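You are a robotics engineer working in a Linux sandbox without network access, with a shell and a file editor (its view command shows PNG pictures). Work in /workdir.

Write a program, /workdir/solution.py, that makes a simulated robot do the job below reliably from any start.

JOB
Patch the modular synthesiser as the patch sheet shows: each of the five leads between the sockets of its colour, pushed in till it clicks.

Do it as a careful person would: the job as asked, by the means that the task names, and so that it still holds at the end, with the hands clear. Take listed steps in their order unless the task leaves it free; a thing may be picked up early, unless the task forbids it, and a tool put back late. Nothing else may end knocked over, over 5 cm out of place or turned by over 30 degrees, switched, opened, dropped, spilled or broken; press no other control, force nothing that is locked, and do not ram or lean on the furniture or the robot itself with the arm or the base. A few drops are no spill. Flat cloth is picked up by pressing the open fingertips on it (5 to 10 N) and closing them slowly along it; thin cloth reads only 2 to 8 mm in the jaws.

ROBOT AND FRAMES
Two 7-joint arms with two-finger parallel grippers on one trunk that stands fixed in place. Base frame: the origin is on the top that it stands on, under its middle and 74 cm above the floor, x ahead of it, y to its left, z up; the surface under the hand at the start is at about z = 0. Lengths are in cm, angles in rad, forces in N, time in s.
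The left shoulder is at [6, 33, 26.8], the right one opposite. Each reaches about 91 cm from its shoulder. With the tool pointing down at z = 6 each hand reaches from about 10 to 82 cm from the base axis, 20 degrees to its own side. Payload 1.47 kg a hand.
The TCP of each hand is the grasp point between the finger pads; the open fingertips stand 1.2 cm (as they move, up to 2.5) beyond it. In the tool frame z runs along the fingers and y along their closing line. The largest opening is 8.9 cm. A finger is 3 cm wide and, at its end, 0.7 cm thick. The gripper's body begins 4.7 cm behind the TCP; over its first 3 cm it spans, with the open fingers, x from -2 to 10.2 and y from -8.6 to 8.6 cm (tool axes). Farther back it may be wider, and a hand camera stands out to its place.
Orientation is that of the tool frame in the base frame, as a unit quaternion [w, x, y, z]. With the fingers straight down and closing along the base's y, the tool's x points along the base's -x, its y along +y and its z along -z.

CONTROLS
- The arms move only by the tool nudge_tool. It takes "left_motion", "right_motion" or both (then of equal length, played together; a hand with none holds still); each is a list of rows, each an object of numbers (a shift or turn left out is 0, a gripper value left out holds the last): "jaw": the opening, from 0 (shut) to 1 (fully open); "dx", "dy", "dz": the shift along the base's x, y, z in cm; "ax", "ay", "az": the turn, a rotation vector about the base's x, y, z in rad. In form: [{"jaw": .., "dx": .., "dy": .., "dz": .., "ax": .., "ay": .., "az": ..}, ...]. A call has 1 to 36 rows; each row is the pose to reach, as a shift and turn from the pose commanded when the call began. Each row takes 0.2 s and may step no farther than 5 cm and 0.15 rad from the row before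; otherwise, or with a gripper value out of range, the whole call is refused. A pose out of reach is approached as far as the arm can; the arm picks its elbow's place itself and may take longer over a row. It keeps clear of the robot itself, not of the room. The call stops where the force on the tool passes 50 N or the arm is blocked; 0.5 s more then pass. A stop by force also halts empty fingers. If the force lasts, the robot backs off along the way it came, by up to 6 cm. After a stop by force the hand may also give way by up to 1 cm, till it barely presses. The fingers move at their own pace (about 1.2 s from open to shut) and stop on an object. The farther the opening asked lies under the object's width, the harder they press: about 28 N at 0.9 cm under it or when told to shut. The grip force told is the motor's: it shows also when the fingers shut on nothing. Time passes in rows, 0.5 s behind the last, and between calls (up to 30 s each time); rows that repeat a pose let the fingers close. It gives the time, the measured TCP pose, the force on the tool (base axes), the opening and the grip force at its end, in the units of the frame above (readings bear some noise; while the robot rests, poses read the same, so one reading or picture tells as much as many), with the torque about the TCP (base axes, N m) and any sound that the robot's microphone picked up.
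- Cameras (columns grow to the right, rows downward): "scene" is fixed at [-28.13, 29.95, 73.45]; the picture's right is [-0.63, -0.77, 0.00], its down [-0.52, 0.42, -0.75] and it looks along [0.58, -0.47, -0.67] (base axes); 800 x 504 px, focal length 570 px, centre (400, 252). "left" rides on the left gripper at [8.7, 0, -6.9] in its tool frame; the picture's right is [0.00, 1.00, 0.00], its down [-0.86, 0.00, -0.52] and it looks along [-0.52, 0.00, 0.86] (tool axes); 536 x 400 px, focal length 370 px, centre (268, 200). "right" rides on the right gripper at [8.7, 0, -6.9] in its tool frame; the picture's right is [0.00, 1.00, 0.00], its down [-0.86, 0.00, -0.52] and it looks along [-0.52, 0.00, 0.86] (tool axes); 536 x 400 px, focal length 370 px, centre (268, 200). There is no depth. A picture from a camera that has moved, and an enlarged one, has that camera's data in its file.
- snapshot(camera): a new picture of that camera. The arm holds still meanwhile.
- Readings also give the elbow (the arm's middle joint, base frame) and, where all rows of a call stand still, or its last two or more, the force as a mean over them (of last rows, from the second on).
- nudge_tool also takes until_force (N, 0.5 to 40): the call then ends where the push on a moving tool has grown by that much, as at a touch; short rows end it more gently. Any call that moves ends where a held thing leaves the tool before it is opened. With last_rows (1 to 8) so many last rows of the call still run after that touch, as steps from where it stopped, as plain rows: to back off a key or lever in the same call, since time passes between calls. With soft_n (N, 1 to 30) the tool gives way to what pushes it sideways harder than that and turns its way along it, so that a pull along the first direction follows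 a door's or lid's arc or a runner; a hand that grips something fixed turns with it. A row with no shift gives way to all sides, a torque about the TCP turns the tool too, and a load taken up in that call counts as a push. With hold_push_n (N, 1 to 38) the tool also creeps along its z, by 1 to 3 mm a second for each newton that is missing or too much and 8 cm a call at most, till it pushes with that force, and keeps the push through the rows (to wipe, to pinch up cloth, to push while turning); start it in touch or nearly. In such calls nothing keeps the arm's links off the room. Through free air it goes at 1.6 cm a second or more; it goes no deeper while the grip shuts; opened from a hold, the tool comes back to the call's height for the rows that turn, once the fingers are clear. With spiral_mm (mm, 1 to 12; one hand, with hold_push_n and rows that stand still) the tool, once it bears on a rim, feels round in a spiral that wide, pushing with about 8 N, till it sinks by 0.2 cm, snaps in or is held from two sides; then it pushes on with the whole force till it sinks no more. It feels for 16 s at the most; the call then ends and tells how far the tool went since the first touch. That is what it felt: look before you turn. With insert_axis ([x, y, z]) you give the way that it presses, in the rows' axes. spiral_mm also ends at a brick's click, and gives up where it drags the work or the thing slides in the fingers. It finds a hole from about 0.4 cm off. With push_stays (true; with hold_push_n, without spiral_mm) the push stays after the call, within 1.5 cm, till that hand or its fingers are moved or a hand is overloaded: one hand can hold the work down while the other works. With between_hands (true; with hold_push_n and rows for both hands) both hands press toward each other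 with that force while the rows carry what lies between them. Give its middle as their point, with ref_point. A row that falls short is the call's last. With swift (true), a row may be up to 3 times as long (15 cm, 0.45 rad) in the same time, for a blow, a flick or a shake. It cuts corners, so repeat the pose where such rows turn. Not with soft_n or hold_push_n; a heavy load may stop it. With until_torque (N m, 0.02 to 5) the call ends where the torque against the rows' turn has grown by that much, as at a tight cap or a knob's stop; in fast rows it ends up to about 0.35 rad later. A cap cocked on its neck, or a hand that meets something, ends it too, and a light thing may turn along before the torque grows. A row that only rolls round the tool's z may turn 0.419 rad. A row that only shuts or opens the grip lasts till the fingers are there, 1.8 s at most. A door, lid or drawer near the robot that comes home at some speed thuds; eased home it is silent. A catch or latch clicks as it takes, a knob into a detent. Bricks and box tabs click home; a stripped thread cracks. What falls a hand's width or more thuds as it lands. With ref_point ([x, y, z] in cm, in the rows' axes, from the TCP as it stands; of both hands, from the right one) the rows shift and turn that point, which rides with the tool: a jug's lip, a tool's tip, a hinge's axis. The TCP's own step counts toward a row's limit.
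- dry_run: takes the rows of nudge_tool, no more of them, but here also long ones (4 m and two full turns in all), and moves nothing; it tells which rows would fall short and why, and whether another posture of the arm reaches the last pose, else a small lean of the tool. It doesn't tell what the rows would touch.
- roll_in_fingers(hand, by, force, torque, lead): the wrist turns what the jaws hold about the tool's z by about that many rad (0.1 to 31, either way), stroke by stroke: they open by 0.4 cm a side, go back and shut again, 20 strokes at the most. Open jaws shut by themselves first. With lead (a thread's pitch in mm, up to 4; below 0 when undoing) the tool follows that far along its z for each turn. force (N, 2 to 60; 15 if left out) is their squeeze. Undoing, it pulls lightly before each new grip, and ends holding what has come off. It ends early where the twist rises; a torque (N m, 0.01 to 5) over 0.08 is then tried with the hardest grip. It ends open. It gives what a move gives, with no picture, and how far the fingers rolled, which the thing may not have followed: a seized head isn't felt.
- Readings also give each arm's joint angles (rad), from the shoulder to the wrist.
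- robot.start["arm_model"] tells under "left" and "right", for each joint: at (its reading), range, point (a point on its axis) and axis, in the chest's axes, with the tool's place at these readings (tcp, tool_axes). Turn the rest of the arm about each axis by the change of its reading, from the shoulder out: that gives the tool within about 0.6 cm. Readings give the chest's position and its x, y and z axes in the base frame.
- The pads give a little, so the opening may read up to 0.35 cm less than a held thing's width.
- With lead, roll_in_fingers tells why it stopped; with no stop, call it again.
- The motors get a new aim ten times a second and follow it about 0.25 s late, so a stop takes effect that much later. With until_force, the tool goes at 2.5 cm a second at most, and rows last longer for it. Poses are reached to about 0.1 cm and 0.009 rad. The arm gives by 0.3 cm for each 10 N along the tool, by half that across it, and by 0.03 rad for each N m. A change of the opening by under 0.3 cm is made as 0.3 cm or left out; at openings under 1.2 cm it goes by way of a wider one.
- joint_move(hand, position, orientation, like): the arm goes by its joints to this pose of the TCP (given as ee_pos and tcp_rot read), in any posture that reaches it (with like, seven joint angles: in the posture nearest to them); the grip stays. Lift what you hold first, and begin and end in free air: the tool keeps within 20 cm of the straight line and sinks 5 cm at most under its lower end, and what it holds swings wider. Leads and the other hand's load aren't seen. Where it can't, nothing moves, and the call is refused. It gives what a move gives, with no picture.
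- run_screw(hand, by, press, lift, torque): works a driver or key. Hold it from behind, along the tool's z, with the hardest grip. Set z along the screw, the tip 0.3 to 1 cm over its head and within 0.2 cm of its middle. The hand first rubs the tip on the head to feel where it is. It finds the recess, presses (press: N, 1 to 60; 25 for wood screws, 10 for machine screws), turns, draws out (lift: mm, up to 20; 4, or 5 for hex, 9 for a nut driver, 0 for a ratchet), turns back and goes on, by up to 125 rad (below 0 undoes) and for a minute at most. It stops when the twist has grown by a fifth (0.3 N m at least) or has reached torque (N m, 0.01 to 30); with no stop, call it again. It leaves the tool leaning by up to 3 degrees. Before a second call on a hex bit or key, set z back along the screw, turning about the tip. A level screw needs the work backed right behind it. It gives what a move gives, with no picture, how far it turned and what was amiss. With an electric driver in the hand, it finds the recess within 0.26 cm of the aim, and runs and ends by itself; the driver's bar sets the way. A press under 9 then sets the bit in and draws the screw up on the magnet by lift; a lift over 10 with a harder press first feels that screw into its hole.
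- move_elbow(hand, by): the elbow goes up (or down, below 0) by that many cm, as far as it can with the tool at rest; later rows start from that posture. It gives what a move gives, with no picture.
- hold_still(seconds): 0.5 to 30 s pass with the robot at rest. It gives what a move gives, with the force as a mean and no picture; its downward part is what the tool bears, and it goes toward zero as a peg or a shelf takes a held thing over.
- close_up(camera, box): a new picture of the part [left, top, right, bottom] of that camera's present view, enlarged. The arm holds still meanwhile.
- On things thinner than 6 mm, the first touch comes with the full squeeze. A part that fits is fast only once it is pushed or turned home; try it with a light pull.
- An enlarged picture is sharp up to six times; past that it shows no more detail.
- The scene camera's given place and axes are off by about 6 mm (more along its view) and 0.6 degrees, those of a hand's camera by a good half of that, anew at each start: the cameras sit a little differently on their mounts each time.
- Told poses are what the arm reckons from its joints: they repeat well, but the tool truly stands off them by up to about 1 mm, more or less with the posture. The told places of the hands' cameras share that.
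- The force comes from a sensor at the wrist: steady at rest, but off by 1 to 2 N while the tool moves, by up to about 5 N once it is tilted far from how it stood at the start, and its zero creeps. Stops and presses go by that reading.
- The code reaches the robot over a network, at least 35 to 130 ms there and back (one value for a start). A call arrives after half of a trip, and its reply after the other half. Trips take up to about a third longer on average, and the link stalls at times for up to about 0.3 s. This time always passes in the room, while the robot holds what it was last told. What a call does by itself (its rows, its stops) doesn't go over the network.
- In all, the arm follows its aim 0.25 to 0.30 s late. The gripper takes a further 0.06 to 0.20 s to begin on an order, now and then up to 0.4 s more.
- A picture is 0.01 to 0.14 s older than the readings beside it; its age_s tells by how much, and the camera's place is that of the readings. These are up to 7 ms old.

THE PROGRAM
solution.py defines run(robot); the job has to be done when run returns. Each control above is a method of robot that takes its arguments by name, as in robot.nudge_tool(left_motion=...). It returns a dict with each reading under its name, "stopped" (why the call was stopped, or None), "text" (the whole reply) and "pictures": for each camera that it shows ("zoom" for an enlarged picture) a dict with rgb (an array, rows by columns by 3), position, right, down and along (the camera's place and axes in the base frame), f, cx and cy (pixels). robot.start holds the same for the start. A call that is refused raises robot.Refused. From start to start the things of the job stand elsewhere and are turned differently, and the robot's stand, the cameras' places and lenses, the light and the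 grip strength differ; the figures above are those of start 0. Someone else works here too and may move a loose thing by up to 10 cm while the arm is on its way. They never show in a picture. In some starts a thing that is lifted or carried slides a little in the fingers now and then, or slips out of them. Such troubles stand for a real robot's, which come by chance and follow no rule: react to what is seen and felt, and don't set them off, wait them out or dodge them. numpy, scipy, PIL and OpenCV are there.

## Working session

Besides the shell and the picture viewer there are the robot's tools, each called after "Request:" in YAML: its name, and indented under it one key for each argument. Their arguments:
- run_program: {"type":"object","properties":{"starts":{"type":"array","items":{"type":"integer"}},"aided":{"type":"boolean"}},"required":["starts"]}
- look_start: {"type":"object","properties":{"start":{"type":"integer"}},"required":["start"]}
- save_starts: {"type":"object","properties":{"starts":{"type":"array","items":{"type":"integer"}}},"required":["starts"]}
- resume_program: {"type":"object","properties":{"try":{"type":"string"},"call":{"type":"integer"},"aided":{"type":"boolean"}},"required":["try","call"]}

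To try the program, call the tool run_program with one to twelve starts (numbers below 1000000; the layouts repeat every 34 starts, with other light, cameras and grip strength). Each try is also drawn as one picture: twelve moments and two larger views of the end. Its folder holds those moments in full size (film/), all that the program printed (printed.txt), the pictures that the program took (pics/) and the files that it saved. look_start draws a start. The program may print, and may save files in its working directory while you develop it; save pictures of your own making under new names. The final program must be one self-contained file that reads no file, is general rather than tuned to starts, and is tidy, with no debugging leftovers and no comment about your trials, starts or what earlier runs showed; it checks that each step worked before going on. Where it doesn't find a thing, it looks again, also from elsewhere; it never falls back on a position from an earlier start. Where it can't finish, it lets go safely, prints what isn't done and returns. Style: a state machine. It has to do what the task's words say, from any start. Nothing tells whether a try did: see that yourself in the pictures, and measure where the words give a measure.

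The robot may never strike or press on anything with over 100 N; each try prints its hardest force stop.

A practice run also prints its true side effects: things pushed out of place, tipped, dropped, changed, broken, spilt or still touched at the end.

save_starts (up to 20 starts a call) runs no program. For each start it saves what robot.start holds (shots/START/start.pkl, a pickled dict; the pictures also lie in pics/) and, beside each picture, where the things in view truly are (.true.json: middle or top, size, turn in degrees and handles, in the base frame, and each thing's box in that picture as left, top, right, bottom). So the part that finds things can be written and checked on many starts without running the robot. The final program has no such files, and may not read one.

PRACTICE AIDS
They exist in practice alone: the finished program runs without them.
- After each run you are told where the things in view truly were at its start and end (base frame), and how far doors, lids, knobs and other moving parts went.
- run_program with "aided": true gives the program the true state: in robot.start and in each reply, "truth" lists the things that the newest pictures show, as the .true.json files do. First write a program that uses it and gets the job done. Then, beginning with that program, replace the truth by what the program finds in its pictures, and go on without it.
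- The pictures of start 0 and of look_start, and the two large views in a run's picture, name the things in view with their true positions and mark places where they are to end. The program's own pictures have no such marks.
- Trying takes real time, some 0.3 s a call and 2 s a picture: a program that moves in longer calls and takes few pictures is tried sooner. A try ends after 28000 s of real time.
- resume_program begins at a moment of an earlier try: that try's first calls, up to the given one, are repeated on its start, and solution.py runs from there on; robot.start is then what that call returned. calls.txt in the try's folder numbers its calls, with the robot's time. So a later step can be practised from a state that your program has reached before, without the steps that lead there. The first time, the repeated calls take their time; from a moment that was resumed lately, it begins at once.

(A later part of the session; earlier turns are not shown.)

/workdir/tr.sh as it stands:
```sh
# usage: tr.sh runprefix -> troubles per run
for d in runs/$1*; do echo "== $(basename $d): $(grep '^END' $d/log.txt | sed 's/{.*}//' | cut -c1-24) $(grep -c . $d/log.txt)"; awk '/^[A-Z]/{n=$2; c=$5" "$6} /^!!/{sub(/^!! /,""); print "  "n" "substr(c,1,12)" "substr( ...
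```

Request:
run_program:
  starts: [0,14,16,1,21,19,7,25,2,4,10,8]
  aided: true

```text
start 0: the program ran to its end; ended at 123 s after 77 calls; force stops 0; side effects: none; picture: runs/026_start0/film.png
truly, at the start (base frame, cm): red mini lead middle [40.2, -46.9, 0.3]; red mini plug middle [31.2, -43.9, 0.6], turned -96.0 degrees; red mini plug middle [30.8, -48.1, 0.6], turned -96.0 degrees; yellow mini lead middle [24.3, 4.6, 0.6]; yellow mini plug middle [15.0, 3.6, 0.7], turned -68.0 degrees; yellow mini plug middle [16.2, -0.7, 0.6], turned -67.0 degrees; green mini lead middle [22.5, -45.3, 0.3]; blue mini lead middle [18.4, 6.8, 0.4]; blue mini plug middle [9.6, 9.8, 0.6], turned -99.0 degrees; blue mini plug middle [8.9, 5.7, 0.6], turned -99.0 degrees; white mini lead middle [27.2, 4.2, 0.3]; white mini plug middle [22.1, 12.1, 0.6], turned -129.0 degrees; white mini plug middle [18.2, 8.3, 0.6], turned -128.0 degrees; patch sheet middle [44.1, -20.0, 14.7], turned -89.0 degrees; clock knob middle [26.0, -7.4, 5.5], turned to 110.0 degrees (shut 0.0, open 300.0); sequencer knob middle [26.9, -12.4, 5.5], turned to 190.0 degrees (shut 0.0, open 300.0)
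truly, at the end (base frame, cm): red mini lead middle [40.2, -46.9, 0.3]; red mini plug middle [31.2, -43.9, 0.6], turned -96.0 degrees; red mini plug middle [30.8, -48.1, 0.6], turned -96.0 degrees; yellow mini lead middle [24.3, 4.6, 0.6]; yellow mini plug middle [15.0, 3.6, 0.7], turned -68.0 degrees; yellow mini plug middle [16.2, -0.7, 0.6], turned -67.0 degrees; green mini lead middle [22.5, -45.3, 0.3]; green mini plug middle [13.8, -41.5, 0.6], turned -101.0 degrees; green mini plug middle [13.0, -45.6, 0.6], turned -101.0 degrees; blue mini lead middle [18.4, 6.8, 0.4]; blue mini plug middle [9.6, 9.8, 0.6], turned -99.0 degrees; blue mini plug middle [8.9, 5.7, 0.6], turned -99.0 degrees; white mini lead middle [27.2, 4.2, 0.3]; white mini plug middle [22.1, 12.1, 0.6], turned -129.0 degrees; white mini plug middle [18.2, 8.3, 0.6], turned -128.0 degrees; clock knob middle [26.0, -7.4, 5.5], turned to 110.0 degrees (shut 0.0, open 300.0)
truly, parts that move: clock knob turns from 0 (shut) to 300 (open) degrees: 110 at the start, 110 to 110 on the way, 110 at the end; sequencer knob turns from 0 (shut) to 300 (open) degrees: 190 at the start, 190 to 190 on the way, 190 at the end; noise knob turns from 0 (shut) to 300 (open) degrees: 0 at the start, 0 to 0 on the way, 0 at the end; filter knob turns from 0 (shut) to 300 (open) degrees: 220 at the start, 220 to 220 on the way, 220 at the end; envelope knob turns from 0 (shut) to 300 (open) degrees: 70 at the start, 70 to 70 on the way, 70 at the end; oscillator knob turns from 0 (shut) to 300 (open) degrees: 150 at the start, 150 to 150 on the way, 150 at the end
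END 0 troubles 6

start 14: the program ran to its end; ended at 922 s after 502 calls; force stops 1, the hardest at 50 N; side effects: none; picture: runs/026_start14/film.png
truly, at the start (base frame, cm): red mini lead middle [34.8, -35.5, 0.3]; red mini plug middle [26.7, -30.6, 0.6], turned -109.0 degrees; red mini plug middle [25.4, -34.5, 0.6], turned -109.0 degrees; green mini lead middle [41.7, -47.9, 0.3]; green mini plug middle [33.6, -42.9, 0.6], turned -109.0 degrees; green mini plug middle [32.2, -46.8, 0.6], turned -109.0 degrees; blue mini lead middle [34.3, 27.9, 0.3]; blue mini plug middle [25.4, 24.7, 0.6], turned -58.0 degrees; blue mini plug middle [27.6, 21.2, 0.6], turned -58.0 degrees; white mini lead middle [28.3, 38.6, 0.3]; patch sheet middle [43.4, -11.0, 14.7], turned -90.0 degrees; noise knob middle [31.8, -21.6, 5.5], turned to 0.0 degrees (shut 0.0, open 300.0); filter knob middle [31.2, -16.7, 5.5], turned to 220.0 degrees (shut 0.0, open 300.0); envelope knob middle [30.7, -11.7, 5.5], turned to 70.0 degrees (shut 0.0, open 300.0); oscillator knob middle [30.1, -6.7, 5.5], turned to 150.0 degrees (shut 0.0, open 300.0); modular synthesiser middle [26.0, -9.7, 2.6], turned -83.0 degrees
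truly, at the end (base frame, cm): red mini lead middle [22.0, -1.0, 10.2]; red mini plug middle [25.5, -2.2, 5.7], turned 71.0 degrees; red mini plug middle [25.0, 2.7, 5.8], turned -160.0 degrees; yellow mini lead middle [24.6, -4.5, 14.7]; yellow mini plug middle [20.7, -2.8, 5.7], turned -110.0 degrees; yellow mini plug middle [26.1, -7.2, 5.8], turned 34.0 degrees; green mini lead middle [22.7, -12.8, 14.4]; green mini plug middle [27.3, -17.1, 5.7], turned 59.0 degrees; green mini plug middle [21.2, -7.8, 5.7], turned -159.0 degrees; blue mini lead middle [22.4, -5.8, 13.9]; blue mini plug middle [26.7, -12.2, 5.8], turned 90.0 degrees; blue mini plug middle [20.1, 2.2, 5.7], turned -113.0 degrees; white mini lead middle [23.7, -16.3, 10.5]; white mini plug middle [21.8, -12.7, 5.7], turned -148.0 degrees; white mini plug middle [22.4, -17.7, 5.7], turned 44.0 degrees
truly, parts that move: noise knob turns from 0 (shut) to 300 (open) degrees: 0 at the start, 0 to 0 on the way, 0 at the end; filter knob turns from 0 (shut) to 300 (open) degrees: 220 at the start, 220 to 220 on the way, 220 at the end; envelope knob turns from 0 (shut) to 300 (open) degrees: 70 at the start, 70 to 70 on the way, 70 at the end; oscillator knob turns from 0 (shut) to 300 (open) degrees: 150 at the start, 150 to 150 on the way, 150 at the end; sequencer knob turns from 0 (shut) to 300 (open) degrees: 190 at the start, 190 to 190 on the way, 190 at the end; clock knob turns from 0 (shut) to 300 (open) degrees: 110 at the start, 110 to 110 on the way, 110 at the end
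END 10 troubles 0

start 16: the program ran to its end; ended at 812 s after 462 calls; force stops 0; side effects: none; picture: runs/026_start16/film.png
truly, at the start (base frame, cm): red mini lead middle [31.8, -26.9, 0.3]; red mini plug middle [23.4, -23.1, 0.6], turned -108.0 degrees; red mini plug middle [22.1, -27.1, 0.6], turned -108.0 degrees; yellow mini lead middle [19.4, 21.5, 0.3]; yellow mini plug middle [10.2, 23.7, 0.6], turned -91.0 degrees; yellow mini plug middle [10.1, 19.5, 0.6], turned -91.0 degrees; green mini lead middle [41.8, -29.6, 0.3]; green mini plug middle [32.5, -31.7, 0.6], turned -65.0 degrees; green mini plug middle [34.3, -35.5, 0.6], turned -65.0 degrees; blue mini lead middle [29.9, 25.4, 0.3]; blue mini plug middle [22.6, 31.5, 0.6], turned -117.0 degrees; blue mini plug middle [20.7, 27.8, 0.6], turned -117.0 degrees; white mini lead middle [29.5, 37.5, 0.3]; white mini plug middle [21.3, 42.2, 0.6], turned -107.0 degrees; white mini plug middle [20.1, 38.2, 0.6], turned -107.0 degrees; patch sheet middle [43.4, -1.0, 14.7], turned -90.0 degrees
truly, at the end (base frame, cm): red mini lead middle [20.7, 8.0, 14.7]; red mini plug middle [20.0, 9.6, 5.8], turned -157.0 degrees; red mini plug middle [21.4, 4.7, 5.7], turned 38.0 degrees; yellow mini lead middle [27.0, 26.0, 0.3]; yellow mini plug middle [16.1, 22.8, 0.6], turned -68.0 degrees; yellow mini plug middle [23.9, 18.2, 0.6], turned -48.0 degrees; green mini lead middle [22.6, -4.7, 14.5]; green mini plug middle [18.0, -1.4, 5.7], turned -134.0 degrees; green mini plug middle [25.5, -9.7, 5.7], turned 64.0 degrees; blue mini lead middle [31.9, 33.2, 0.3]; blue mini plug middle [22.8, 31.8, 0.6], turned -73.0 degrees; blue mini plug middle [23.2, 30.2, 0.6], turned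 -78.0 degrees; white mini lead middle [34.2, 45.4, 0.4]; white mini plug middle [25.1, 43.2, 0.6], turned -71.0 degrees; white mini plug middle [25.8, 47.4, 0.6], turned -109.0 degrees; clock knob middle [23.8, 10.7, 5.5], turned to 110.0 degrees (shut 0.0, open 300.0)
truly, parts that move: noise knob turns from 0 (shut) to 300 (open) degrees: 0 at the start, 0 to 0 on the way, 0 at the end; envelope knob turns from 0 (shut) to 300 (open) degrees: 70 at the start, 70 to 70 on the way, 70 at the end; oscillator knob turns from 0 (shut) to 300 (open) degrees: 150 at the start, 150 to 150 on the way, 150 at the end; clock knob turns from 0 (shut) to 300 (open) degrees: 110 at the start, 110 to 110 on the way, 110 at the end; filter knob turns from 0 (shut) to 300 (open) degrees: 220 at the start, 220 to 220 on the way, 220 at the end; sequencer knob turns from 0 (shut) to 300 (open) degrees: 190 at the start, 190 to 190 on the way, 190 at the end
END 4 troubles 6

start 1: the program ran to its end; ended at 1106 s after 654 calls; force stops 0; side effects: none; picture: runs/026_start1/film.png
truly, at the start (base frame, cm): red mini lead middle [28.4, -29.1, 0.3]; red mini plug middle [18.9, -29.3, 0.6], turned -76.0 degrees; red mini plug middle [19.9, -33.4, 0.6], turned -76.0 degrees; yellow mini lead middle [32.8, 12.3, 0.3]; green mini lead middle [43.0, -49.0, 0.3]; green mini plug middle [34.2, -45.4, 0.6], turned -99.0 degrees; green mini plug middle [33.6, -49.6, 0.6], turned -99.0 degrees; blue mini lead middle [21.9, 21.8, 0.3]; white mini lead middle [40.7, 30.4, 0.3]; white mini plug middle [33.6, 36.6, 0.6], turned -119.0 degrees; white mini plug middle [31.6, 33.0, 0.6], turned -119.0 degrees; patch sheet middle [43.8, -13.7, 14.7], turned -89.0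 degrees; filter knob middle [30.6, -15.9, 5.5], turned to 220.0 degrees (shut 0.0, open 300.0); noise knob middle [30.6, -20.9, 5.5], turned to 0.0 degrees (shut 0.0, open 300.0); envelope knob middle [30.6, -10.9, 5.5], turned to 70.0 degrees (shut 0.0, open 300.0); oscillator knob middle [30.6, -5.9, 5.5], turned to 150.0 degrees (shut 0.0, open 300.0)
truly, at the end (base frame, cm): red mini lead middle [27.5, 2.1, 14.8]; red mini plug middle [26.6, 4.1, 5.7], turned -153.0 degrees; red mini plug middle [26.6, -0.9, 5.7], turned 20.0 degrees; yellow mini lead middle [24.3, -1.7, 12.3]; yellow mini plug middle [21.7, -0.9, 5.7], turned -84.0 degrees; yellow mini plug middle [26.6, -5.9, 5.7], turned 34.0 degrees; green mini lead middle [22.2, -11.9, 9.8]; green mini plug middle [26.6, -15.9, 5.7], turned 42.0 degrees; green mini plug middle [21.7, -5.9, 5.7], turned -162.0 degrees; blue mini lead middle [22.1, -6.0, 12.8]; blue mini plug middle [24.3, -13.5, 6.8], turned 88.0 degrees; blue mini plug middle [21.7, 4.1, 5.8], turned -123.0 degrees; white mini lead middle [20.8, -13.8, 14.8]; white mini plug middle [21.7, -15.9, 5.7], turned 78.0 degrees; white mini plug middle [21.7, -10.9, 5.7], turned -159.0 degrees
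truly, parts that move: filter knob turns from 0 (shut) to 300 (open) degrees: 220 at the start, 220 to 220 on the way, 220 at the end; noise knob turns from 0 (shut) to 300 (open) degrees: 0 at the start, 0 to 0 on the way, 0 at the end; envelope knob turns from 0 (shut) to 300 (open) degrees: 70 at the start, 70 to 70 on the way, 70 at the end; oscillator knob turns from 0 (shut) to 300 (open) degrees: 150 at the start, 150 to 150 on the way, 150 at the end; clock knob turns from 0 (shut) to 300 (open) degrees: 110 at the start, 110 to 110 on the way, 110 at the end; sequencer knob turns from 0 (shut) to 300 (open) degrees: 190 at the start, 190 to 190 on the way, 190 at the end
END 8 troubles 3

start 21: the program ran to its end; ended at 884 s after 496 calls; force stops 0; side effects: none; picture: runs/026_start21/film.png
truly, at the start (base frame, cm): red mini lead middle [42.3, -34.2, 0.3]; red mini plug middle [33.0, -32.5, 0.6], turned -88.0 degrees; red mini plug middle [33.1, -36.7, 0.6], turned -88.0 degrees; yellow mini lead middle [40.1, 14.3, 0.3]; yellow mini plug middle [31.1, 17.4, 0.6], turned -96.0 degrees; yellow mini plug middle [30.7, 13.2, 0.6], turned -96.0 degrees; green mini lead middle [31.0, -39.7, 0.3]; green mini plug middle [22.3, -43.6, 0.6], turned -53.0 degrees; green mini plug middle [24.9, -46.9, 0.6], turned -53.0 degrees; blue mini lead middle [20.7, 21.8, 0.3]; blue mini plug middle [12.2, 26.1, 0.6], turned -104.0 degrees; blue mini plug middle [11.2, 22.0, 0.6], turned -104.0 degrees; white mini lead middle [41.9, 30.9, 0.3]; white mini plug middle [34.0, 36.1, 0.6], turned -111.0 degrees; white mini plug middle [32.5, 32.2, 0.6], turned -111.0 degrees; patch sheet middle [44.0, -9.7, 14.7], turned -92.0 degrees
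truly, at the end (base frame, cm): red mini lead middle [26.7, 0.0, 14.8]; red mini plug middle [26.9, -3.4, 5.7], turned 17.0 degrees; red mini plug middle [27.6, 1.5, 5.7], turned -161.0 degrees; yellow mini lead middle [27.2, -4.7, 13.2]; yellow mini plug middle [22.0, -2.8, 5.7], turned -102.0 degrees; yellow mini plug middle [26.2, -8.4, 5.7], turned 47.0 degrees; green mini lead middle [24.5, -12.8, 8.9]; green mini plug middle [21.4, -7.7, 5.7], turned -137.0 degrees; green mini plug middle [24.9, -18.3, 5.7], turned 61.0 degrees; blue mini lead middle [23.0, -6.1, 14.0]; blue mini plug middle [25.5, -13.3, 6.0], turned 90.0 degrees; blue mini plug middle [22.7, 2.2, 5.7], turned -129.0 degrees; white mini lead middle [19.9, -15.6, 14.9]; white mini plug middle [20.0, -17.6, 5.7], turned 75.0 degrees; white mini plug middle [20.7, -12.7, 5.7], turned -167.0 degrees; brown diffuser block middle [23.8, -73.4, 5.0], turned -91.0 degrees
truly, parts that move: noise knob turns from 0 (shut) to 300 (open) degrees: 0 at the start, 0 to 0 on the way, 0 at the end; envelope knob turns from 0 (shut) to 300 (open) degrees: 70 at the start, 70 to 70 on the way, 70 at the end; oscillator knob turns from 0 (shut) to 300 (open) degrees: 150 at the start, 150 to 150 on the way, 150 at the end; sequencer knob turns from 0 (shut) to 300 (open) degrees: 190 at the start, 190 to 190 on the way, 190 at the end; clock knob turns from 0 (shut) to 300 (open) degrees: 110 at the start, 110 to 110 on the way, 110 at the end; filter knob turns from 0 (shut) to 300 (open) degrees: 220 at the start, 220 to 220 on the way, 220 at the end
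END 10 troubles 0

start 19: the program ran to its end; ended at 768 s after 407 calls; force stops 0; side effects: none; picture: runs/026_start19/film.png
truly, at the start (base frame, cm): red mini lead middle [39.2, -21.5, 0.3]; red mini plug middle [31.7, -15.7, 0.6], turned -115.0 degrees; red mini plug middle [29.9, -19.4, 0.6], turned -115.0 degrees; yellow mini lead middle [28.0, 30.8, 0.3]; yellow mini plug middle [19.6, 35.1, 0.6], turned -104.0 degrees; yellow mini plug middle [18.5, 31.0, 0.6], turned -104.0 degrees; green mini lead middle [19.4, -24.4, 0.3]; green mini plug middle [11.7, -18.8, 0.6], turned -114.0 degrees; green mini plug middle [10.1, -22.6, 0.6], turned -114.0 degrees; blue mini lead middle [36.1, 45.1, 0.3]; blue mini plug middle [26.9, 42.6, 0.6], turned -62.0 degrees; blue mini plug middle [28.9, 38.9, 0.6], turned -62.0 degrees; white mini lead middle [39.1, 53.8, 0.3]; white mini plug middle [29.6, 54.2, 0.6], turned -80.0 degrees; white mini plug middle [30.4, 50.1, 0.6], turned -80.0 degrees; patch sheet middle [43.5, 7.8, 14.7], turned -87.0 degrees
truly, at the end (base frame, cm): red mini lead middle [20.4, 20.9, 12.3]; red mini plug middle [24.9, 22.1, 5.7], turned -133.0 degrees; red mini plug middle [24.1, 15.0, 5.7], turned -133.0 degrees; yellow mini lead middle [19.4, 14.1, 14.3]; yellow mini plug middle [23.8, 12.2, 5.7], turned 82.0 degrees; yellow mini plug middle [19.5, 17.7, 5.7], turned 137.0 degrees; green mini lead middle [19.4, -24.4, 0.3]; green mini plug middle [11.7, -18.8, 0.6], turned -114.0 degrees; green mini plug middle [10.1, -22.6, 0.6], turned -114.0 degrees; blue mini lead middle [36.1, 45.1, 0.3]; blue mini plug middle [26.9, 42.6, 0.6], turned -62.0 degrees; blue mini plug middle [28.9, 38.9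, 0.6], turned -62.0 degrees; white mini lead middle [17.6, 5.0, 14.9]; white mini plug middle [17.7, 2.8, 5.7], turned 27.0 degrees; white mini plug middle [18.3, 7.8, 5.7], turned -166.0 degrees; oscillator knob middle [27.7, 11.7, 5.5], turned to 150.0 degrees (shut 0.0, open 300.0)
truly, parts that move: noise knob turns from 0 (shut) to 300 (open) degrees: 0 at the start, 0 to 0 on the way, 0 at the end; clock knob turns from 0 (shut) to 300 (open) degrees: 110 at the start, 110 to 110 on the way, 110 at the end; oscillator knob turns from 0 (shut) to 300 (open) degrees: 150 at the start, 150 to 150 on the way, 150 at the end; envelope knob turns from 0 (shut) to 300 (open) degrees: 70 at the start, 70 to 70 on the way, 70 at the end; sequencer knob turns from 0 (shut) to 300 (open) degrees: 190 at the start, 190 to 190 on the way, 190 at the end; filter knob turns from 0 (shut) to 300 (open) degrees: 220 at the start, 220 to 220 on the way, 220 at the end
END 5 troubles 6

start 7: the program ran to its end; ended at 100 s after 71 calls; force stops 0; side effects: none; picture: runs/026_start7/film.png
truly, at the start (base frame, cm): red mini lead middle [38.6, -48.8, 0.3]; red mini plug middle [30.8, -43.3, 0.6], turned -112.0 degrees; red mini plug middle [29.2, -47.2, 0.6], turned -112.0 degrees; yellow mini lead middle [43.1, 4.6, 0.3]; yellow mini plug middle [34.2, 7.8, 0.6], turned -97.0 degrees; yellow mini plug middle [33.6, 3.6, 0.6], turned -97.0 degrees; green mini lead middle [16.5, -48.7, 0.3]; green mini plug middle [7.5, -51.8, 0.6], turned -59.0 degrees; green mini plug middle [9.7, -55.4, 0.6], turned -59.0 degrees; blue mini lead middle [26.9, 12.3, 0.3]; blue mini plug middle [18.0, 15.5, 0.6], turned -97.0 degrees; blue mini plug middle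 [17.5, 11.4, 0.6], turned -97.0 degrees; white mini lead middle [17.9, 17.0, 0.3]; white mini plug middle [10.8, 20.9, 0.6], turned -127.0 degrees; white mini plug middle [8.2, 17.5, 0.6], turned -127.0 degrees; patch sheet middle [43.4, -21.0, 14.7], turned -90.0 degrees
truly, at the end (base frame, cm): red mini lead middle [38.6, -48.8, 0.3]; red mini plug middle [30.8, -43.3, 0.6], turned -112.0 degrees; red mini plug middle [29.2, -47.2, 0.6], turned -112.0 degrees; yellow mini lead middle [43.1, 4.6, 0.3]; yellow mini plug middle [34.2, 7.8, 0.6], turned -97.0 degrees; yellow mini plug middle [33.6, 3.6, 0.6], turned -97.0 degrees; green mini lead middle [16.5, -48.7, 0.3]; green mini plug middle [7.5, -51.8, 0.6], turned -59.0 degrees; green mini plug middle [9.7, -55.4, 0.6], turned -59.0 degrees; blue mini lead middle [26.9, 12.3, 0.3]; blue mini plug middle [18.0, 15.5, 0.6], turned -97.0 degrees; blue mini plug middle [17.5, 11.4, 0.6], turned -97.0 degrees; white mini lead middle [17.9, 17.0, 0.3]; white mini plug middle [10.8, 20.9, 0.6], turned -127.0 degrees; white mini plug middle [8.2, 17.5, 0.6], turned -127.0 degrees; noise knob middle [30.1, -34.6, 5.5], turned to 0.0 degrees (shut 0.0, open 300.0)
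truly, parts that move: clock knob turns from 0 (shut) to 300 (open) degrees: 110 at the start, 110 to 110 on the way, 110 at the end; noise knob turns from 0 (shut) to 300 (open) degrees: 0 at the start, 0 to 0 on the way, 0 at the end; oscillator knob turns from 0 (shut) to 300 (open) degrees: 150 at the start, 150 to 150 on the way, 150 at the end; envelope knob turns from 0 (shut) to 300 (open) degrees: 70 at the start, 70 to 70 on the way, 70 at the end; filter knob turns from 0 (shut) to 300 (open) degrees: 220 at the start, 220 to 220 on the way, 220 at the end; sequencer knob turns from 0 (shut) to 300 (open) degrees: 190 at the start, 190 to 190 on the way, 190 at the end
END 0 troubles 6

start 25: the program ran to its end; ended at 928 s after 500 calls; force stops 0; side effects: mini green a is still touched; mini green lead is still touched; picture: runs/026_start25/film.png
truly, at the start (base frame, cm): red mini lead middle [30.2, -22.0, 0.3]; red mini plug middle [20.9, -24.0, 0.6], turned -65.0 degrees; red mini plug middle [22.7, -27.8, 0.6], turned -65.0 degrees; yellow mini lead middle [39.8, 23.6, 0.3]; yellow mini plug middle [30.4, 24.0, 0.6], turned -81.0 degrees; yellow mini plug middle [31.1, 19.8, 0.6], turned -78.0 degrees; green mini lead middle [16.3, -23.9, 0.3]; green mini plug middle [7.7, -20.4, 0.6], turned -71.0 degrees; green mini plug middle [9.0, -24.4, 0.6], turned -71.0 degrees; blue mini lead middle [33.0, 36.6, 0.3]; white mini lead middle [43.1, 44.7, 0.3]; white mini plug middle [33.7, 45.8, 0.6], turned -83.0 degrees; white mini plug middle [34.1, 41.7, 0.6], turned -85.0 degrees; patch sheet middle [43.6, -0.1, 14.7], turned -91.0 degrees; filter knob middle [28.4, -8.8, 5.5], turned to 220.0 degrees (shut 0.0,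 open 300.0); envelope knob middle [27.7, -3.8, 5.5], turned to 70.0 degrees (shut 0.0, open 300.0)
truly, at the end (base frame, cm): red mini lead middle [22.2, 8.4, 14.9]; red mini plug middle [21.5, 10.4, 5.7], turned -160.0 degrees; red mini plug middle [22.2, 5.5, 5.7], turned 30.0 degrees; yellow mini lead middle [21.0, 3.3, 14.8]; yellow mini plug middle [17.4, 4.8, 5.7], turned -83.0 degrees; yellow mini plug middle [23.0, 0.5, 5.7], turned 60.0 degrees; green mini lead middle [25.3, -19.7, 40.6]; green mini plug middle [22.0, -22.5, 50.2], turned 7.0 degrees; green mini plug middle [25.3, -20.6, 25.6], turned 60.0 degrees; blue mini lead middle [33.0, 36.6, 0.3]; blue mini plug middle [26.5, 29.8, 0.6], turned -56.0 degrees; white mini lead middle [19.0, -8.1, 14.9]; white mini plug middle [19.6, -10.1, 5.7], turned 47.0 degrees; white mini plug middle [18.9, -5.1, 5.7], turned -150.0 degrees; noise knob middle [29.1, -13.7, 5.5], turned to 0.0 degrees (shut 0.0, open 300.0); filter knob middle [28.4, -8.8, 5.5], turned to 220.0 degrees (shut 0.0, open 300.0)
truly, parts that move: filter knob turns from 0 (shut) to 300 (open) degrees: 220 at the start, 220 to 220 on the way, 220 at the end; envelope knob turns from 0 (shut) to 300 (open) degrees: 70 at the start, 70 to 70 on the way, 70 at the end; noise knob turns from 0 (shut) to 300 (open) degrees: 0 at the start, 0 to 0 on the way, 0 at the end; oscillator knob turns from 0 (shut) to 300 (open) degrees: 150 at the start, 150 to 150 on the way, 150 at the end; sequencer knob turns from 0 (shut) to 300 (open) degrees: 190 at the start, 190 to 190 on the way, 190 at the end; clock knob turns from 0 (shut) to 300 (open) degrees: 110 at the start, 110 to 110 on the way, 110 at the end
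END 6 troubles 6

start 2: the program ran to its end; ended at 218 s after 151 calls; force stops 0; side effects: none; picture: runs/026_start2/film.png
truly, at the start (base frame, cm): red mini lead middle [18.2, -12.5, 0.3]; red mini plug middle [8.9, -10.7, 0.6], turned -88.0 degrees; red mini plug middle [9.0, -14.9, 0.6], turned -89.0 degrees; yellow mini lead middle [26.3, 30.7, 0.3]; yellow mini plug middle [16.7, 30.1, 0.6], turned -68.0 degrees; yellow mini plug middle [18.3, 26.2, 0.6], turned -68.0 degrees; green mini lead middle [34.4, -25.5, 0.3]; green mini plug middle [25.0, -26.0, 0.6], turned -74.0 degrees; green mini plug middle [26.1, -30.1, 0.6], turned -74.0 degrees; blue mini lead middle [32.8, 36.9, 0.3]; blue mini plug middle [23.3, 36.9, 0.6], turned -77.0 degrees; blue mini plug middle [24.2, 32.8, 0.6], turned -77.0 degrees; white mini lead middle [23.9, 43.7, 0.3]; patch sheet middle [39.3, -0.5, 14.7], turned -90.0 degrees; envelope knob middle [26.8, -0.7, 5.5], turned to 70.0 degrees (shut 0.0, open 300.0); oscillator knob middle [26.5, 4.3, 5.5], turned to 150.0 degrees (shut 0.0, open 300.0)
truly, at the end (base frame, cm): red mini lead middle [18.2, -12.5, 0.3]; red mini plug middle [8.9, -10.7, 0.6], turned -88.0 degrees; red mini plug middle [9.0, -14.9, 0.6], turned -89.0 degrees; yellow mini lead middle [26.3, 30.7, 0.3]; yellow mini plug middle [16.7, 30.1, 0.6], turned -68.0 degrees; yellow mini plug middle [18.3, 26.2, 0.6], turned -68.0 degrees; green mini lead middle [34.4, -25.5, 0.3]; green mini plug middle [25.0, -26.0, 0.6], turned -74.0 degrees; green mini plug middle [26.1, -30.1, 0.6], turned -74.0 degrees; blue mini lead middle [32.8, 36.9, 0.3]; blue mini plug middle [23.3, 36.9, 0.6], turned -77.0 degrees;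 blue mini plug middle [24.2, 32.8, 0.6], turned -77.0 degrees; white mini lead middle [23.9, 43.7, 0.3]; white mini plug middle [15.4, 39.6, 0.6], turned -77.0 degrees; oscillator knob middle [26.5, 4.3, 5.5], turned to 150.0 degrees (shut 0.0, open 300.0); sequencer knob middle [26.2, 9.3, 5.5], turned to 190.0 degrees (shut 0.0, open 300.0)
truly, parts that move: envelope knob turns from 0 (shut) to 300 (open) degrees: 70 at the start, 70 to 70 on the way, 70 at the end; oscillator knob turns from 0 (shut) to 300 (open) degrees: 150 at the start, 150 to 150 on the way, 150 at the end; noise knob turns from 0 (shut) to 300 (open) degrees: 0 at the start, 0 to 0 on the way, 0 at the end; filter knob turns from 0 (shut) to 300 (open) degrees: 220 at the start, 220 to 220 on the way, 220 at the end; sequencer knob turns from 0 (shut) to 300 (open) degrees: 190 at the start, 190 to 190 on the way, 190 at the end; clock knob turns from 0 (shut) to 300 (open) degrees: 110 at the start, 110 to 110 on the way, 110 at the end
END 0 troubles 6

start 4: the program ran to its end; ended at 1356 s after 788 calls; force stops 0; side effects: none; picture: runs/026_start4/film.png
truly, at the start (base frame, cm): red mini lead middle [18.1, -14.7, 0.3]; red mini plug middle [10.1, -9.6, 0.6], turned -109.0 degrees; red mini plug middle [8.7, -13.6, 0.6], turned -109.0 degrees; yellow mini lead middle [21.8, 21.7, 0.3]; yellow mini plug middle [13.4, 26.2, 0.6], turned -106.0 degrees; yellow mini plug middle [12.3, 22.2, 0.6], turned -106.0 degrees; green mini lead middle [26.8, -24.3, 0.3]; green mini plug middle [17.8, -21.2, 0.6], turned -96.0 degrees; green mini plug middle [17.4, -25.4, 0.6], turned -96.0 degrees; blue mini lead middle [29.9, 33.0, 0.3]; blue mini plug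 middle [20.6, 31.2, 0.6], turned -67.0 degrees; blue mini plug middle [22.2, 27.4, 0.6], turned -67.0 degrees; white mini lead middle [26.3, 41.0, 0.3]; white mini plug middle [18.4, 46.2, 0.6], turned -111.0 degrees; patch sheet middle [42.5, -1.0, 14.7], turned -91.0 degrees; filter knob middle [29.1, -9.8, 5.5], turned to 220.0 degrees (shut 0.0, open 300.0)
truly, at the end (base frame, cm): red mini lead middle [15.9, -12.7, 1.3]; red mini plug middle [20.3, -5.9, 5.4], turned -51.0 degrees; red mini plug middle [5.7, -14.3, 0.6], turned -100.0 degrees; yellow mini lead middle [24.8, 2.0, 14.3]; yellow mini plug middle [25.7, 0.4, 5.8], turned 78.0 degrees; yellow mini plug middle [21.1, 5.7, 5.7], turned -121.0 degrees; green mini lead middle [20.8, -4.7, 14.2]; green mini plug middle [25.1, -9.5, 5.7], turned 48.0 degrees; green mini plug middle [20.8, 0.8, 5.7], turned -158.0 degrees; blue mini lead middle [24.9, 3.5, 13.7]; blue mini plug middle [21.4, 10.7, 5.7], turned -163.0 degrees; blue mini plug middle [25.4, -4.5, 5.9], turned 61.0 degrees; white mini lead middle [19.4, -7.2, 14.9]; white mini plug middle [20.2, -9.2, 5.9], turned 60.0 degrees; white mini plug middle [20.5, -4.2, 5.7], turned -163.0 degrees; brown diffuser block middle [23.8, -63.4, 5.0], turned -91.0 degrees
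truly, parts that move: filter knob turns from 0 (shut) to 300 (open) degrees: 220 at the start, 220 to 220 on the way, 220 at the end; noise knob turns from 0 (shut) to 300 (open) degrees: 0 at the start, 0 to 0 on the way, 0 at the end; envelope knob turns from 0 (shut) to 300 (open) degrees: 70 at the start, 70 to 70 on the way, 70 at the end; oscillator knob turns from 0 (shut) to 300 (open) degrees: 150 at the start, 150 to 150 on the way, 150 at the end; sequencer knob turns from 0 (shut) to 300 (open) degrees: 190 at the start, 190 to 190 on the way, 190 at the end; clock knob turns from 0 (shut) to 300 (open) degrees: 110 at the start, 110 to 110 on the way, 110 at the end
END 8 troubles 4

start 10: the program ran to its end; ended at 677 s after 397 calls; force stops 0; side effects: mini yellow b is still touched; picture: runs/026_start10/film.png
truly, at the start (base frame, cm): red mini lead middle [27.4, -34.6, 0.3]; red mini plug middle [18.7, -30.7, 0.6], turned -102.0 degrees; red mini plug middle [17.9, -34.8, 0.6], turned -102.0 degrees; yellow mini lead middle [43.7, 10.5, 0.3]; yellow mini plug middle [37.0, 13.6, 0.6], turned -129.0 degrees; yellow mini plug middle [34.3, 10.4, 0.6], turned -129.0 degrees; green mini lead middle [22.8, -46.5, 0.3]; blue mini lead middle [23.1, 22.0, 0.3]; blue mini plug middle [13.9, 19.7, 0.6], turned -63.0 degrees; blue mini plug middle [15.8, 16.0, 0.6], turned -63.0 degrees; white mini lead middle [39.1, 26.8, 0.3]; white mini plug middle [31.0, 31.8, 0.6], turned -109.0 degrees; white mini plug middle [29.6, 27.8, 0.6], turned -109.0 degrees; patch sheet middle [44.3, -12.2, 14.7], turned -91.0 degrees; filter knob middle [29.4, -18.7, 5.5], turned to 220.0 degrees (shut 0.0, open 300.0); noise knob middle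 [29.2, -23.7, 5.5], turned to 0.0 degrees (shut 0.0, open 300.0)
truly, at the end (base frame, cm): red mini lead middle [26.7, -0.1, 14.9]; red mini plug middle [26.5, 1.5, 5.7], turned -155.0 degrees; red mini plug middle [26.2, -3.5, 5.7], turned 18.0 degrees; yellow mini lead middle [18.5, -17.0, 41.5]; yellow mini plug middle [18.0, -17.9, 26.4], turned -48.0 degrees; yellow mini plug middle [22.0, -22.9, 50.5], turned 2.0 degrees; green mini lead middle [22.8, -46.5, 0.3]; blue mini lead middle [23.1, 22.0, 0.3]; blue mini plug middle [13.9, 19.7, 0.6], turned -63.0 degrees; blue mini plug middle [15.8, 16.0, 0.6], turned -63.0 degrees; white mini lead middle [21.6, -16.0, 14.8]; white mini plug middle [20.8, -13.2, 5.7], turned -136.0 degrees; white mini plug middle [20.5, -18.2, 5.7], turned 59.0 degrees; oscillator knob middle [30.0, -8.7, 5.5], turned to 150.0 degrees (shut 0.0, open 300.0); envelope knob middle [29.7, -13.7, 5.5], turned to 70.0 degrees (shut 0.0, open 300.0); sequencer knob middle [30.2, -3.7, 5.5], turned to 190.0 degrees (shut 0.0, open 300.0)
truly, parts that move: filter knob turns from 0 (shut) to 300 (open) degrees: 220 at the start, 220 to 220 on the way, 220 at the end; noise knob turns from 0 (shut) to 300 (open) degrees: 0 at the start, 0 to 0 on the way, 0 at the end; oscillator knob turns from 0 (shut) to 300 (open) degrees: 150 at the start, 150 to 150 on the way, 150 at the end; sequencer knob turns from 0 (shut) to 300 (open) degrees: 190 at the start, 190 to 190 on the way, 190 at the end; envelope knob turns from 0 (shut) to 300 (open) degrees: 70 at the start, 70 to 70 on the way, 70 at the end; clock knob turns from 0 (shut) to 300 (open) degrees: 110 at the start, 110 to 110 on the way, 110 at the end
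END 4 troubles 6

start 8: the program ran to its end; ended at 442 s after 251 calls; force stops 0; side effects: mini white a is still touched; picture: runs/026_start8/film.png
truly, at the start (base frame, cm): red mini lead middle [26.5, -30.4, 0.3]; red mini plug middle [17.3, -28.0, 0.6], turned -92.0 degrees; red mini plug middle [17.2, -32.2, 0.6], turned -92.0 degrees; yellow mini lead middle [35.1, 21.9, 0.3]; yellow mini plug middle [26.5, 18.1, 0.6], turned -53.0 degrees; yellow mini plug middle [29.0, 14.7, 0.6], turned -53.0 degrees; green mini lead middle [24.2, -38.6, 0.3]; blue mini lead middle [37.6, 26.5, 0.4]; blue mini plug middle [28.7, 30.4, 0.6], turned -102.0 degrees; blue mini plug middle [28.2, 25.4, 0.6], turned -97.0 degrees; white mini lead middle [35.7, 46.4, 0.3]; white mini plug middle [27.0, 42.7, 0.6], turned -54.0 degrees; white mini plug middle [29.5, 39.3, 0.6], turned -54.0 degrees; patch sheet middle [39.5, -8.7, 14.7], turned -90.0 degrees; noise knob middle [23.4, -17.7, 5.5], turned to 0.0 degrees (shut 0.0, open 300.0); filter knob middle [23.0, -12.7, 5.5], turned to 220.0 degrees (shut 0.0, open 300.0)
truly, at the end (base frame, cm): red mini lead middle [17.9, 4.8, 14.9]; red mini plug middle [17.5, 6.9, 5.8], turned 164.0 degrees; red mini plug middle [17.8, 1.9, 5.7], turned 23.0 degrees; yellow mini lead middle [35.1, 21.9, 0.3]; yellow mini plug middle [26.5, 18.1, 0.6], turned -53.0 degrees; yellow mini plug middle [29.0, 14.7, 0.6], turned -53.0 degrees; green mini lead middle [24.5, -39.6, 0.3]; green mini plug middle [14.9, -40.0, 0.6], turned -75.0 degrees; blue mini lead middle [37.6, 26.5, 0.4]; blue mini plug middle [28.7, 30.4, 0.6], turned -102.0 degrees; blue mini plug middle [28.2, 25.4, 0.6], turned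 -97.0 degrees; white mini lead middle [19.3, -7.6, 13.3]; white mini plug middle [14.1, -13.5, 8.3], turned 82.0 degrees; white mini plug middle [20.5, 1.6, 5.4], turned 35.0 degrees; filter knob middle [23.0, -12.7, 5.5], turned to 220.0 degrees (shut 0.0, open 300.0); envelope knob middle [22.6, -7.7, 5.5], turned to 70.0 degrees (shut 0.0, open 300.0)
truly, parts that move: noise knob turns from 0 (shut) to 300 (open) degrees: 0 at the start, 0 to 0 on the way, 0 at the end; filter knob turns from 0 (shut) to 300 (open) degrees: 220 at the start, 220 to 220 on the way, 220 at the end; envelope knob turns from 0 (shut) to 300 (open) degrees: 70 at the start, 70 to 70 on the way, 70 at the end; oscillator knob turns from 0 (shut) to 300 (open) degrees: 150 at the start, 150 to 150 on the way, 150 at the end; clock knob turns from 0 (shut) to 300 (open) degrees: 110 at the start, 110 to 110 on the way, 110 at the end; sequencer knob turns from 0 (shut) to 300 (open) degrees: 190 at the start, 190 to 190 on the way, 190 at the end
END 2 troubles 6
```

```bash
cd /workdir; bash tr.sh 026
```

```text
== 026_start0: END 0  122.8 222.1398551 24
  #0 None left SURVEY: the left camera could not be calibrated
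  #31 None left SURVEY: the left camera could not be calibrated
  #44 None left SURVEY: the left camera could not be calibrated
  #51 None left SURVEY: the left camera could not be calibrated
  #65 None left SURVEY: the left camera could not be calibrated
  #72 None left SURVEY: the left camera could not be calibrated
== 026_start1: END 8  1105.7 2606.16184 153
  #505 blue left VERIFY: the blue lead has come out
  #526 blue left PUT_BACK: the blue lead is caught
  #530 blue left RECOVER: stopped in row 3 (right hand): the held thing left the tool; the comman
  #648 blue left Not patched: blue
== 026_start10: END 4  676.9 1640.181972 90
  #243 yellow right CATCH: the left hand does not hold the yellow plug
  #266 yellow right CATCH: the left hand fell short
  #290 yellow right CATCH: the yellow plug does not hang still in view
  #322 yellow right CATCH: the left hand does not hold the yellow plug
  #345 yellow right CATCH: the yellow plug does not hang still in view
  #375 yellow right CATCH: the yellow plug does not hang still in view
== 026_start14: END 10  922.2 2238.28191 127
  #496 blue left All five leads are patched.
== 026_start16: END 4  811.6 1609.302181 111
  #155 white left PICK: the left hand does not hold the white plug
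  #183 white left PICK: the left hand does not hold the white plug
  #227 yellow right PICK: the right hand does not hold the yellow plug
  #387 blue left CLEAR: the left hand does not hold the blue plug
  #419 blue left CLEAR: the left hand does not hold the blue plug
  #450 blue left CLEAR: the left hand does not hold the blue plug
== 026_start19: END 5  767.6 1826.889404 119
  #310 yellow right INSERT_SECOND: the yellow plug does not click in
  #344 yellow right INSERT_SECOND: the yellow plug does not click in
  #393 yellow right VERIFY: the red lead has come out
  #398 red right RECOVER: nudge_tool was refused: 1.001124859392576 is not a number from 0 to 1
  #401 red right RECOVER: nudge_tool was refused: 1.001124859392576 is not a number from 0 to 1
  #404 red right RECOVER: nudge_tool was refused: 1.001124859392576 is not a number from 0 to 1
== 026_start2: END 0  217.4 357.3954725 24
  #0 None left SURVEY: the synthesiser has moved
  #46 None left SURVEY: the synthesiser has moved
  #66 None left SURVEY: the synthesiser has moved
  #92 None left SURVEY: the synthesiser has moved
  #112 None left SURVEY: the synthesiser has moved
  #138 None left SURVEY: the synthesiser has moved
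== 026_start21: END 10  883.4 2146.81941 129
  #490 blue left All five leads are patched.
== 026_start25: END 6  926.7 2097.210509 118
  #321 green right PICK: the right hand does not hold the green plug
  #362 green right CATCH: the green plug does not hang still in view
  #390 green right CATCH: the green plug does not hang still in view
  #420 green right CATCH: the green plug does not hang still in view
  #451 green right CATCH: the green plug does not hang still in view
  #479 green right CATCH: the green plug does not hang still in view
== 026_start4: END 8  1356.1 2995.69977 193
  #46 red right PICK: the red lead is caught
  #83 red right PICK: stopped in row 2 (right hand): the held thing left the tool; the commanded
  #219 white left INSERT_SECOND: the white plug does not click in
  #389 green right PICK: the right hand does not hold the green plug
  #780 red right Not patched: red
== 026_start7: END 0  100.1 188.9958498 24
  #0 None left SURVEY: the left camera could not be calibrated
  #24 None left SURVEY: the left camera could not be calibrated
  #38 None left SURVEY: the left camera could not be calibrated
  #45 None left SURVEY: the left camera could not be calibrated
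  #59 None left SURVEY: the left camera could not be calibrated
  #66 None left SURVEY: the left camera could not be calibrated
== 026_start8: END 2  435.2 1007.911091 64
  #210 white left INSERT_SECOND: there is no way to the socket
  #214 white left INSERT_SECOND: there is no way to the socket
  #218 white left INSERT_SECOND: there is no way to the socket
  #222 white left INSERT_SECOND: there is no way to the socket
  #223 white left RECOVER: stopped in row 3 (right hand): the held thing left the tool; the comman
  #250 white left PUT_BACK: there is no place to lay the lead down
```

```bash
cd /workdir; cat src/g_eyes.py
```

```text
# ------------------------------------------------------------------ looking

FINGERS_ROW = 235  # below this row of a hand's picture, the fingers hide things


class Eyes:
    """Takes pictures with the hands' cameras and finds the things of the job in them."""

    def __init__(self, arms, room):
        self.arms, self.room = arms, room
        self.mounts = {h: np.zeros(6) for h in HANDS}
        self.casts = dict.fromkeys(HANDS)
        self.lenses = {h: View(arms.robot.start["pictures"][h], h).in_tool(arms.pose[h]) for h in HANDS}

    def look(self, hand, at=None, width=None):
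        """A picture from a hand; with `at`, enlarged to that width round that point."""
        if at is None:
            picture = self.arms.call("snapshot", camera=hand)["pictures"][hand]
        else:
            lens, point = self.lenses[hand], to_tool(self.arms.pose[hand], at)
            size = np.array(lens.rgb.shape[1::-1])
            half = size / 2 * min(1, width * lens.scale(point) / size[0])
            middle = np.clip(lens.project(point), half, size - half)
            box = np.r_[middle - half, middle + half].round().astype(int).tolist()
            picture = self.arms.call("close_up", camera=hand, box=box)["pictures"]["zoom"]
        return View(picture, hand, self.mounts[hand], self.casts[hand])

    def views_from(self, hand, poses):
        """Pictures from those of the poses that the hand can get to."""
        if self.arms.width[hand] < OPENING - 0.5:
            self.arms.grip(hand, OPENING)
        for pose in poses:
            if self.arms.travel(hand, pose):
                yield self.look(hand)

    def find_synth(self, hand):
        poses = [camera_pose([24, y, PANEL_Z], 50, 0, tilt)
                 for y, tilt in ((-7, -22), (-22, -22), (8, -22), (-7, -30))]
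        for view in self.views_from(hand, poses):
            if self.place_synth(view, 0.5):
                return view
        raise Trouble("the synthesiser is not to be seen")

    def place_synth(self, view, least_score, taken=()):
        """Search a whole picture for the synthesiser.  Tells whether it was found."""
        frame, score = search_synth(view)
        if score < least_score:
            return False
        rings = {i: pixel for i, pixel in spot_rings(view, frame).items() if i not in taken}
        self.room.synth = fit_synth([(view, rings)], frame)[0] if len(rings) >= 3 else frame
        return True

    def follow_synth(self, view, taken):
        """Make sure that the synthesiser still stands where it did, and refine its place."""
        free = [i for i, socket in enumerate(self.room.synth.to_base(SOCKETS, PANEL_Z))
                if i not in taken and view.shows(socket, 20) and view.project(socket)[1] < FINGERS_ROW]
        if len(free) < 3:
            return True
        rings = {i: pixel for i, pixel in spot_rings(view, self.room.synth).items() if i in free}
        if len(rings) < max(2, 0.4 * len(free)):
            return False
        frame, _, agreeing = fit_synth([(view, rings)], self.room.synth)
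        if agreeing < max(2, 0.4 * len(free)):
            return False
        if agreeing >= 4:
            self.room.synth = frame
        return True

    def calibrate(self, hand):
        """Find how a camera sits on its mount, from the sockets seen from several sides."""
        side, middle = SIDE[hand], self.room.synth.to_base((-1, 0), PANEL_Z)
        poses = [camera_pose(middle, distance, azimuth, tilt) for azimuth, tilt, distance in (
            (-90 * side, -5, 20), (-45 * side, -31, 36), (0, -25, 24), (90 * side, 0, 24), (180 * side, 0, 30))]
        views = []
        for view in self.views_from(hand, poses):
            if not self.follow_synth(view, ()):
                raise Trouble("the synthesiser has moved")
            views.append(view)
        sightings = [(view, spot_rings(view, self.room.synth)) for view in views]
        frame, mounts, agreeing = fit_synth(sightings, self.room.synth, {hand: self.mounts[hand]})
        if len(views) < 2 or agreeing < 0.8 * sum(len(rings) for _, rings in sightings):
            raise Trouble(f"the {hand} camera could not be calibrated")
        self.room.synth, self.mounts[hand], self.casts[hand] = frame, mounts[hand], colour_cast(views)

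    def read_patch(self, hand):
        """The two sockets of each colour, as the patch sheet shows them."""
        y = self.room.synth.origin[1]
        poses = [camera_pose([42, y + aside, 16], distance, 180, tilt)
                 for aside, distance, tilt in ((0, 34, 28), (-9, 36, 24), (9, 36, 24), (0, 40, 15))]
        for view in self.views_from(hand, poses):
            reading = read_sheet(view)
            if reading:
                self.room.sheet, patch = reading
                return patch
        raise Trouble("the patch sheet could not be read")

    def table_views(self, hand):
        """Pictures of the table on one hand's side of the synthesiser."""
        side, y = SIDE[hand], self.room.synth.origin[1]
        return self.views_from(hand, [camera_pose([x, y + side * aside, 0], 42, azimuth * side, -25)
                                      for x, aside, azimuth in ((22, 25, 90), (22, 44, 90), (22, 33, 0),
                                                                (16, 20, 0), (30, 28, 45))])

    def panel_views(self, hand):
        """Pictures of the whole panel from above."""
        middle = self.room.synth.to_base((-1, 0), PANEL_Z)
        return self.views_from(hand, [camera_pose(middle, 42, azimuth * SIDE[hand], tilt)
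                                      for azimuth, tilt in ((0, -22), (-60, -10), (60, -10))])

    def free_sockets(self, view, seated):
        """Those of the sockets that should hold a plug which a picture shows empty."""
        rings = spot_rings(view, self.room.synth, 0.4)
        empty = set()
        for index in set(rings) & set(seated):
            barrel = self.room.synth.to_base(SOCKETS[index], PANEL_Z) + np.linspace(0.5, 2, 6)[:, None] * UP
            if view.sample(barrel, ink_of(view, seated[index], view.scale(barrel[0]))).mean() < 0.3:
                empty.add(index)
        return empty

    def lying_plugs(self, view, colour):
        least = 0.8 if colour == "white" else 0.66
        return [plug for plug in search_lying(view, colour)
                if plug.score > least and not self.room.hides(view.place, plug.along(-BARREL_LENGTH / 2))]

    def refine_lying(self, hand, colour, plug, earlier=()):
        """A closer fit of a lying plug (None if it is not there), and what it rests on."""
        like = Likeness(self.look(hand, plug.along(-0.5), 12), colour, plug.front)
        fitted = lying_family(plug, 0.4).fit([like], 600, np.outer((0.5, 1.0, 1.5), (1, 0, 0, 0, 0)))
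        if fitted.score < 0.55:
            return None, like
        if earlier and np.linalg.norm(fitted.front - plug.front) < 0.4:
            family = lying_family(fitted, 0.2)
            fitted = family.plug(family.polish([like, *earlier], np.zeros(5))[0], fitted.score)
        return fitted, like

    def plug_in_air(self, hand, colour, guess, poses, doubt, earlier=()):
        """Fit a plug to pictures from some poses.  Gives it (None if it is not seen) and their likenesses."""
        likenesses = list(earlier)
        for pose in poses:
            self.arms.move({hand: pose}, rest=1)
            view = self.look(hand, guess.along(-1.2), 11 + 3 * doubt[0])
            likenesses.append(Likeness(view, colour, guess.front, 0.6 if colour == "white" else 1.0))
        plug = fit_airborne(likenesses, guess, doubt)
        return plug if plug.score > (0.45 if colour == "white" else 0.6) else None, likenesses

    def held_plug(self, hand, colour, held, tip_level):
        """Where a plug sits in the fingers, and the picture.

        One camera tells its distance poorly; the height of its tip settles that.
        """
        pose = self.arms.pose[hand]
        view = self.look(hand, to_base(pose, held.along(-0.3)), 9.0)
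        return fit_held(Likeness(view.in_tool(pose), colour, held.front), held, pose, tip_level), view

    def standing_plug(self, hand, colour, mouth):
        """The plug that stands in a socket, between a hand's open fingers."""
        view = self.look(hand, mouth + 1.2 * UP, 9.0)
        return fit_standing(Likeness(view, colour, mouth), mouth)

    def socket_place(self, view, index):
        """Where a socket is by a close picture, or else by the synthesiser's frame."""
        rings = spot_rings(view, self.room.synth, 0.6)
        if index in rings:
            return view.on_level(rings[index], PANEL_Z)
        return self.room.synth.to_base(SOCKETS[index], PANEL_Z)
```

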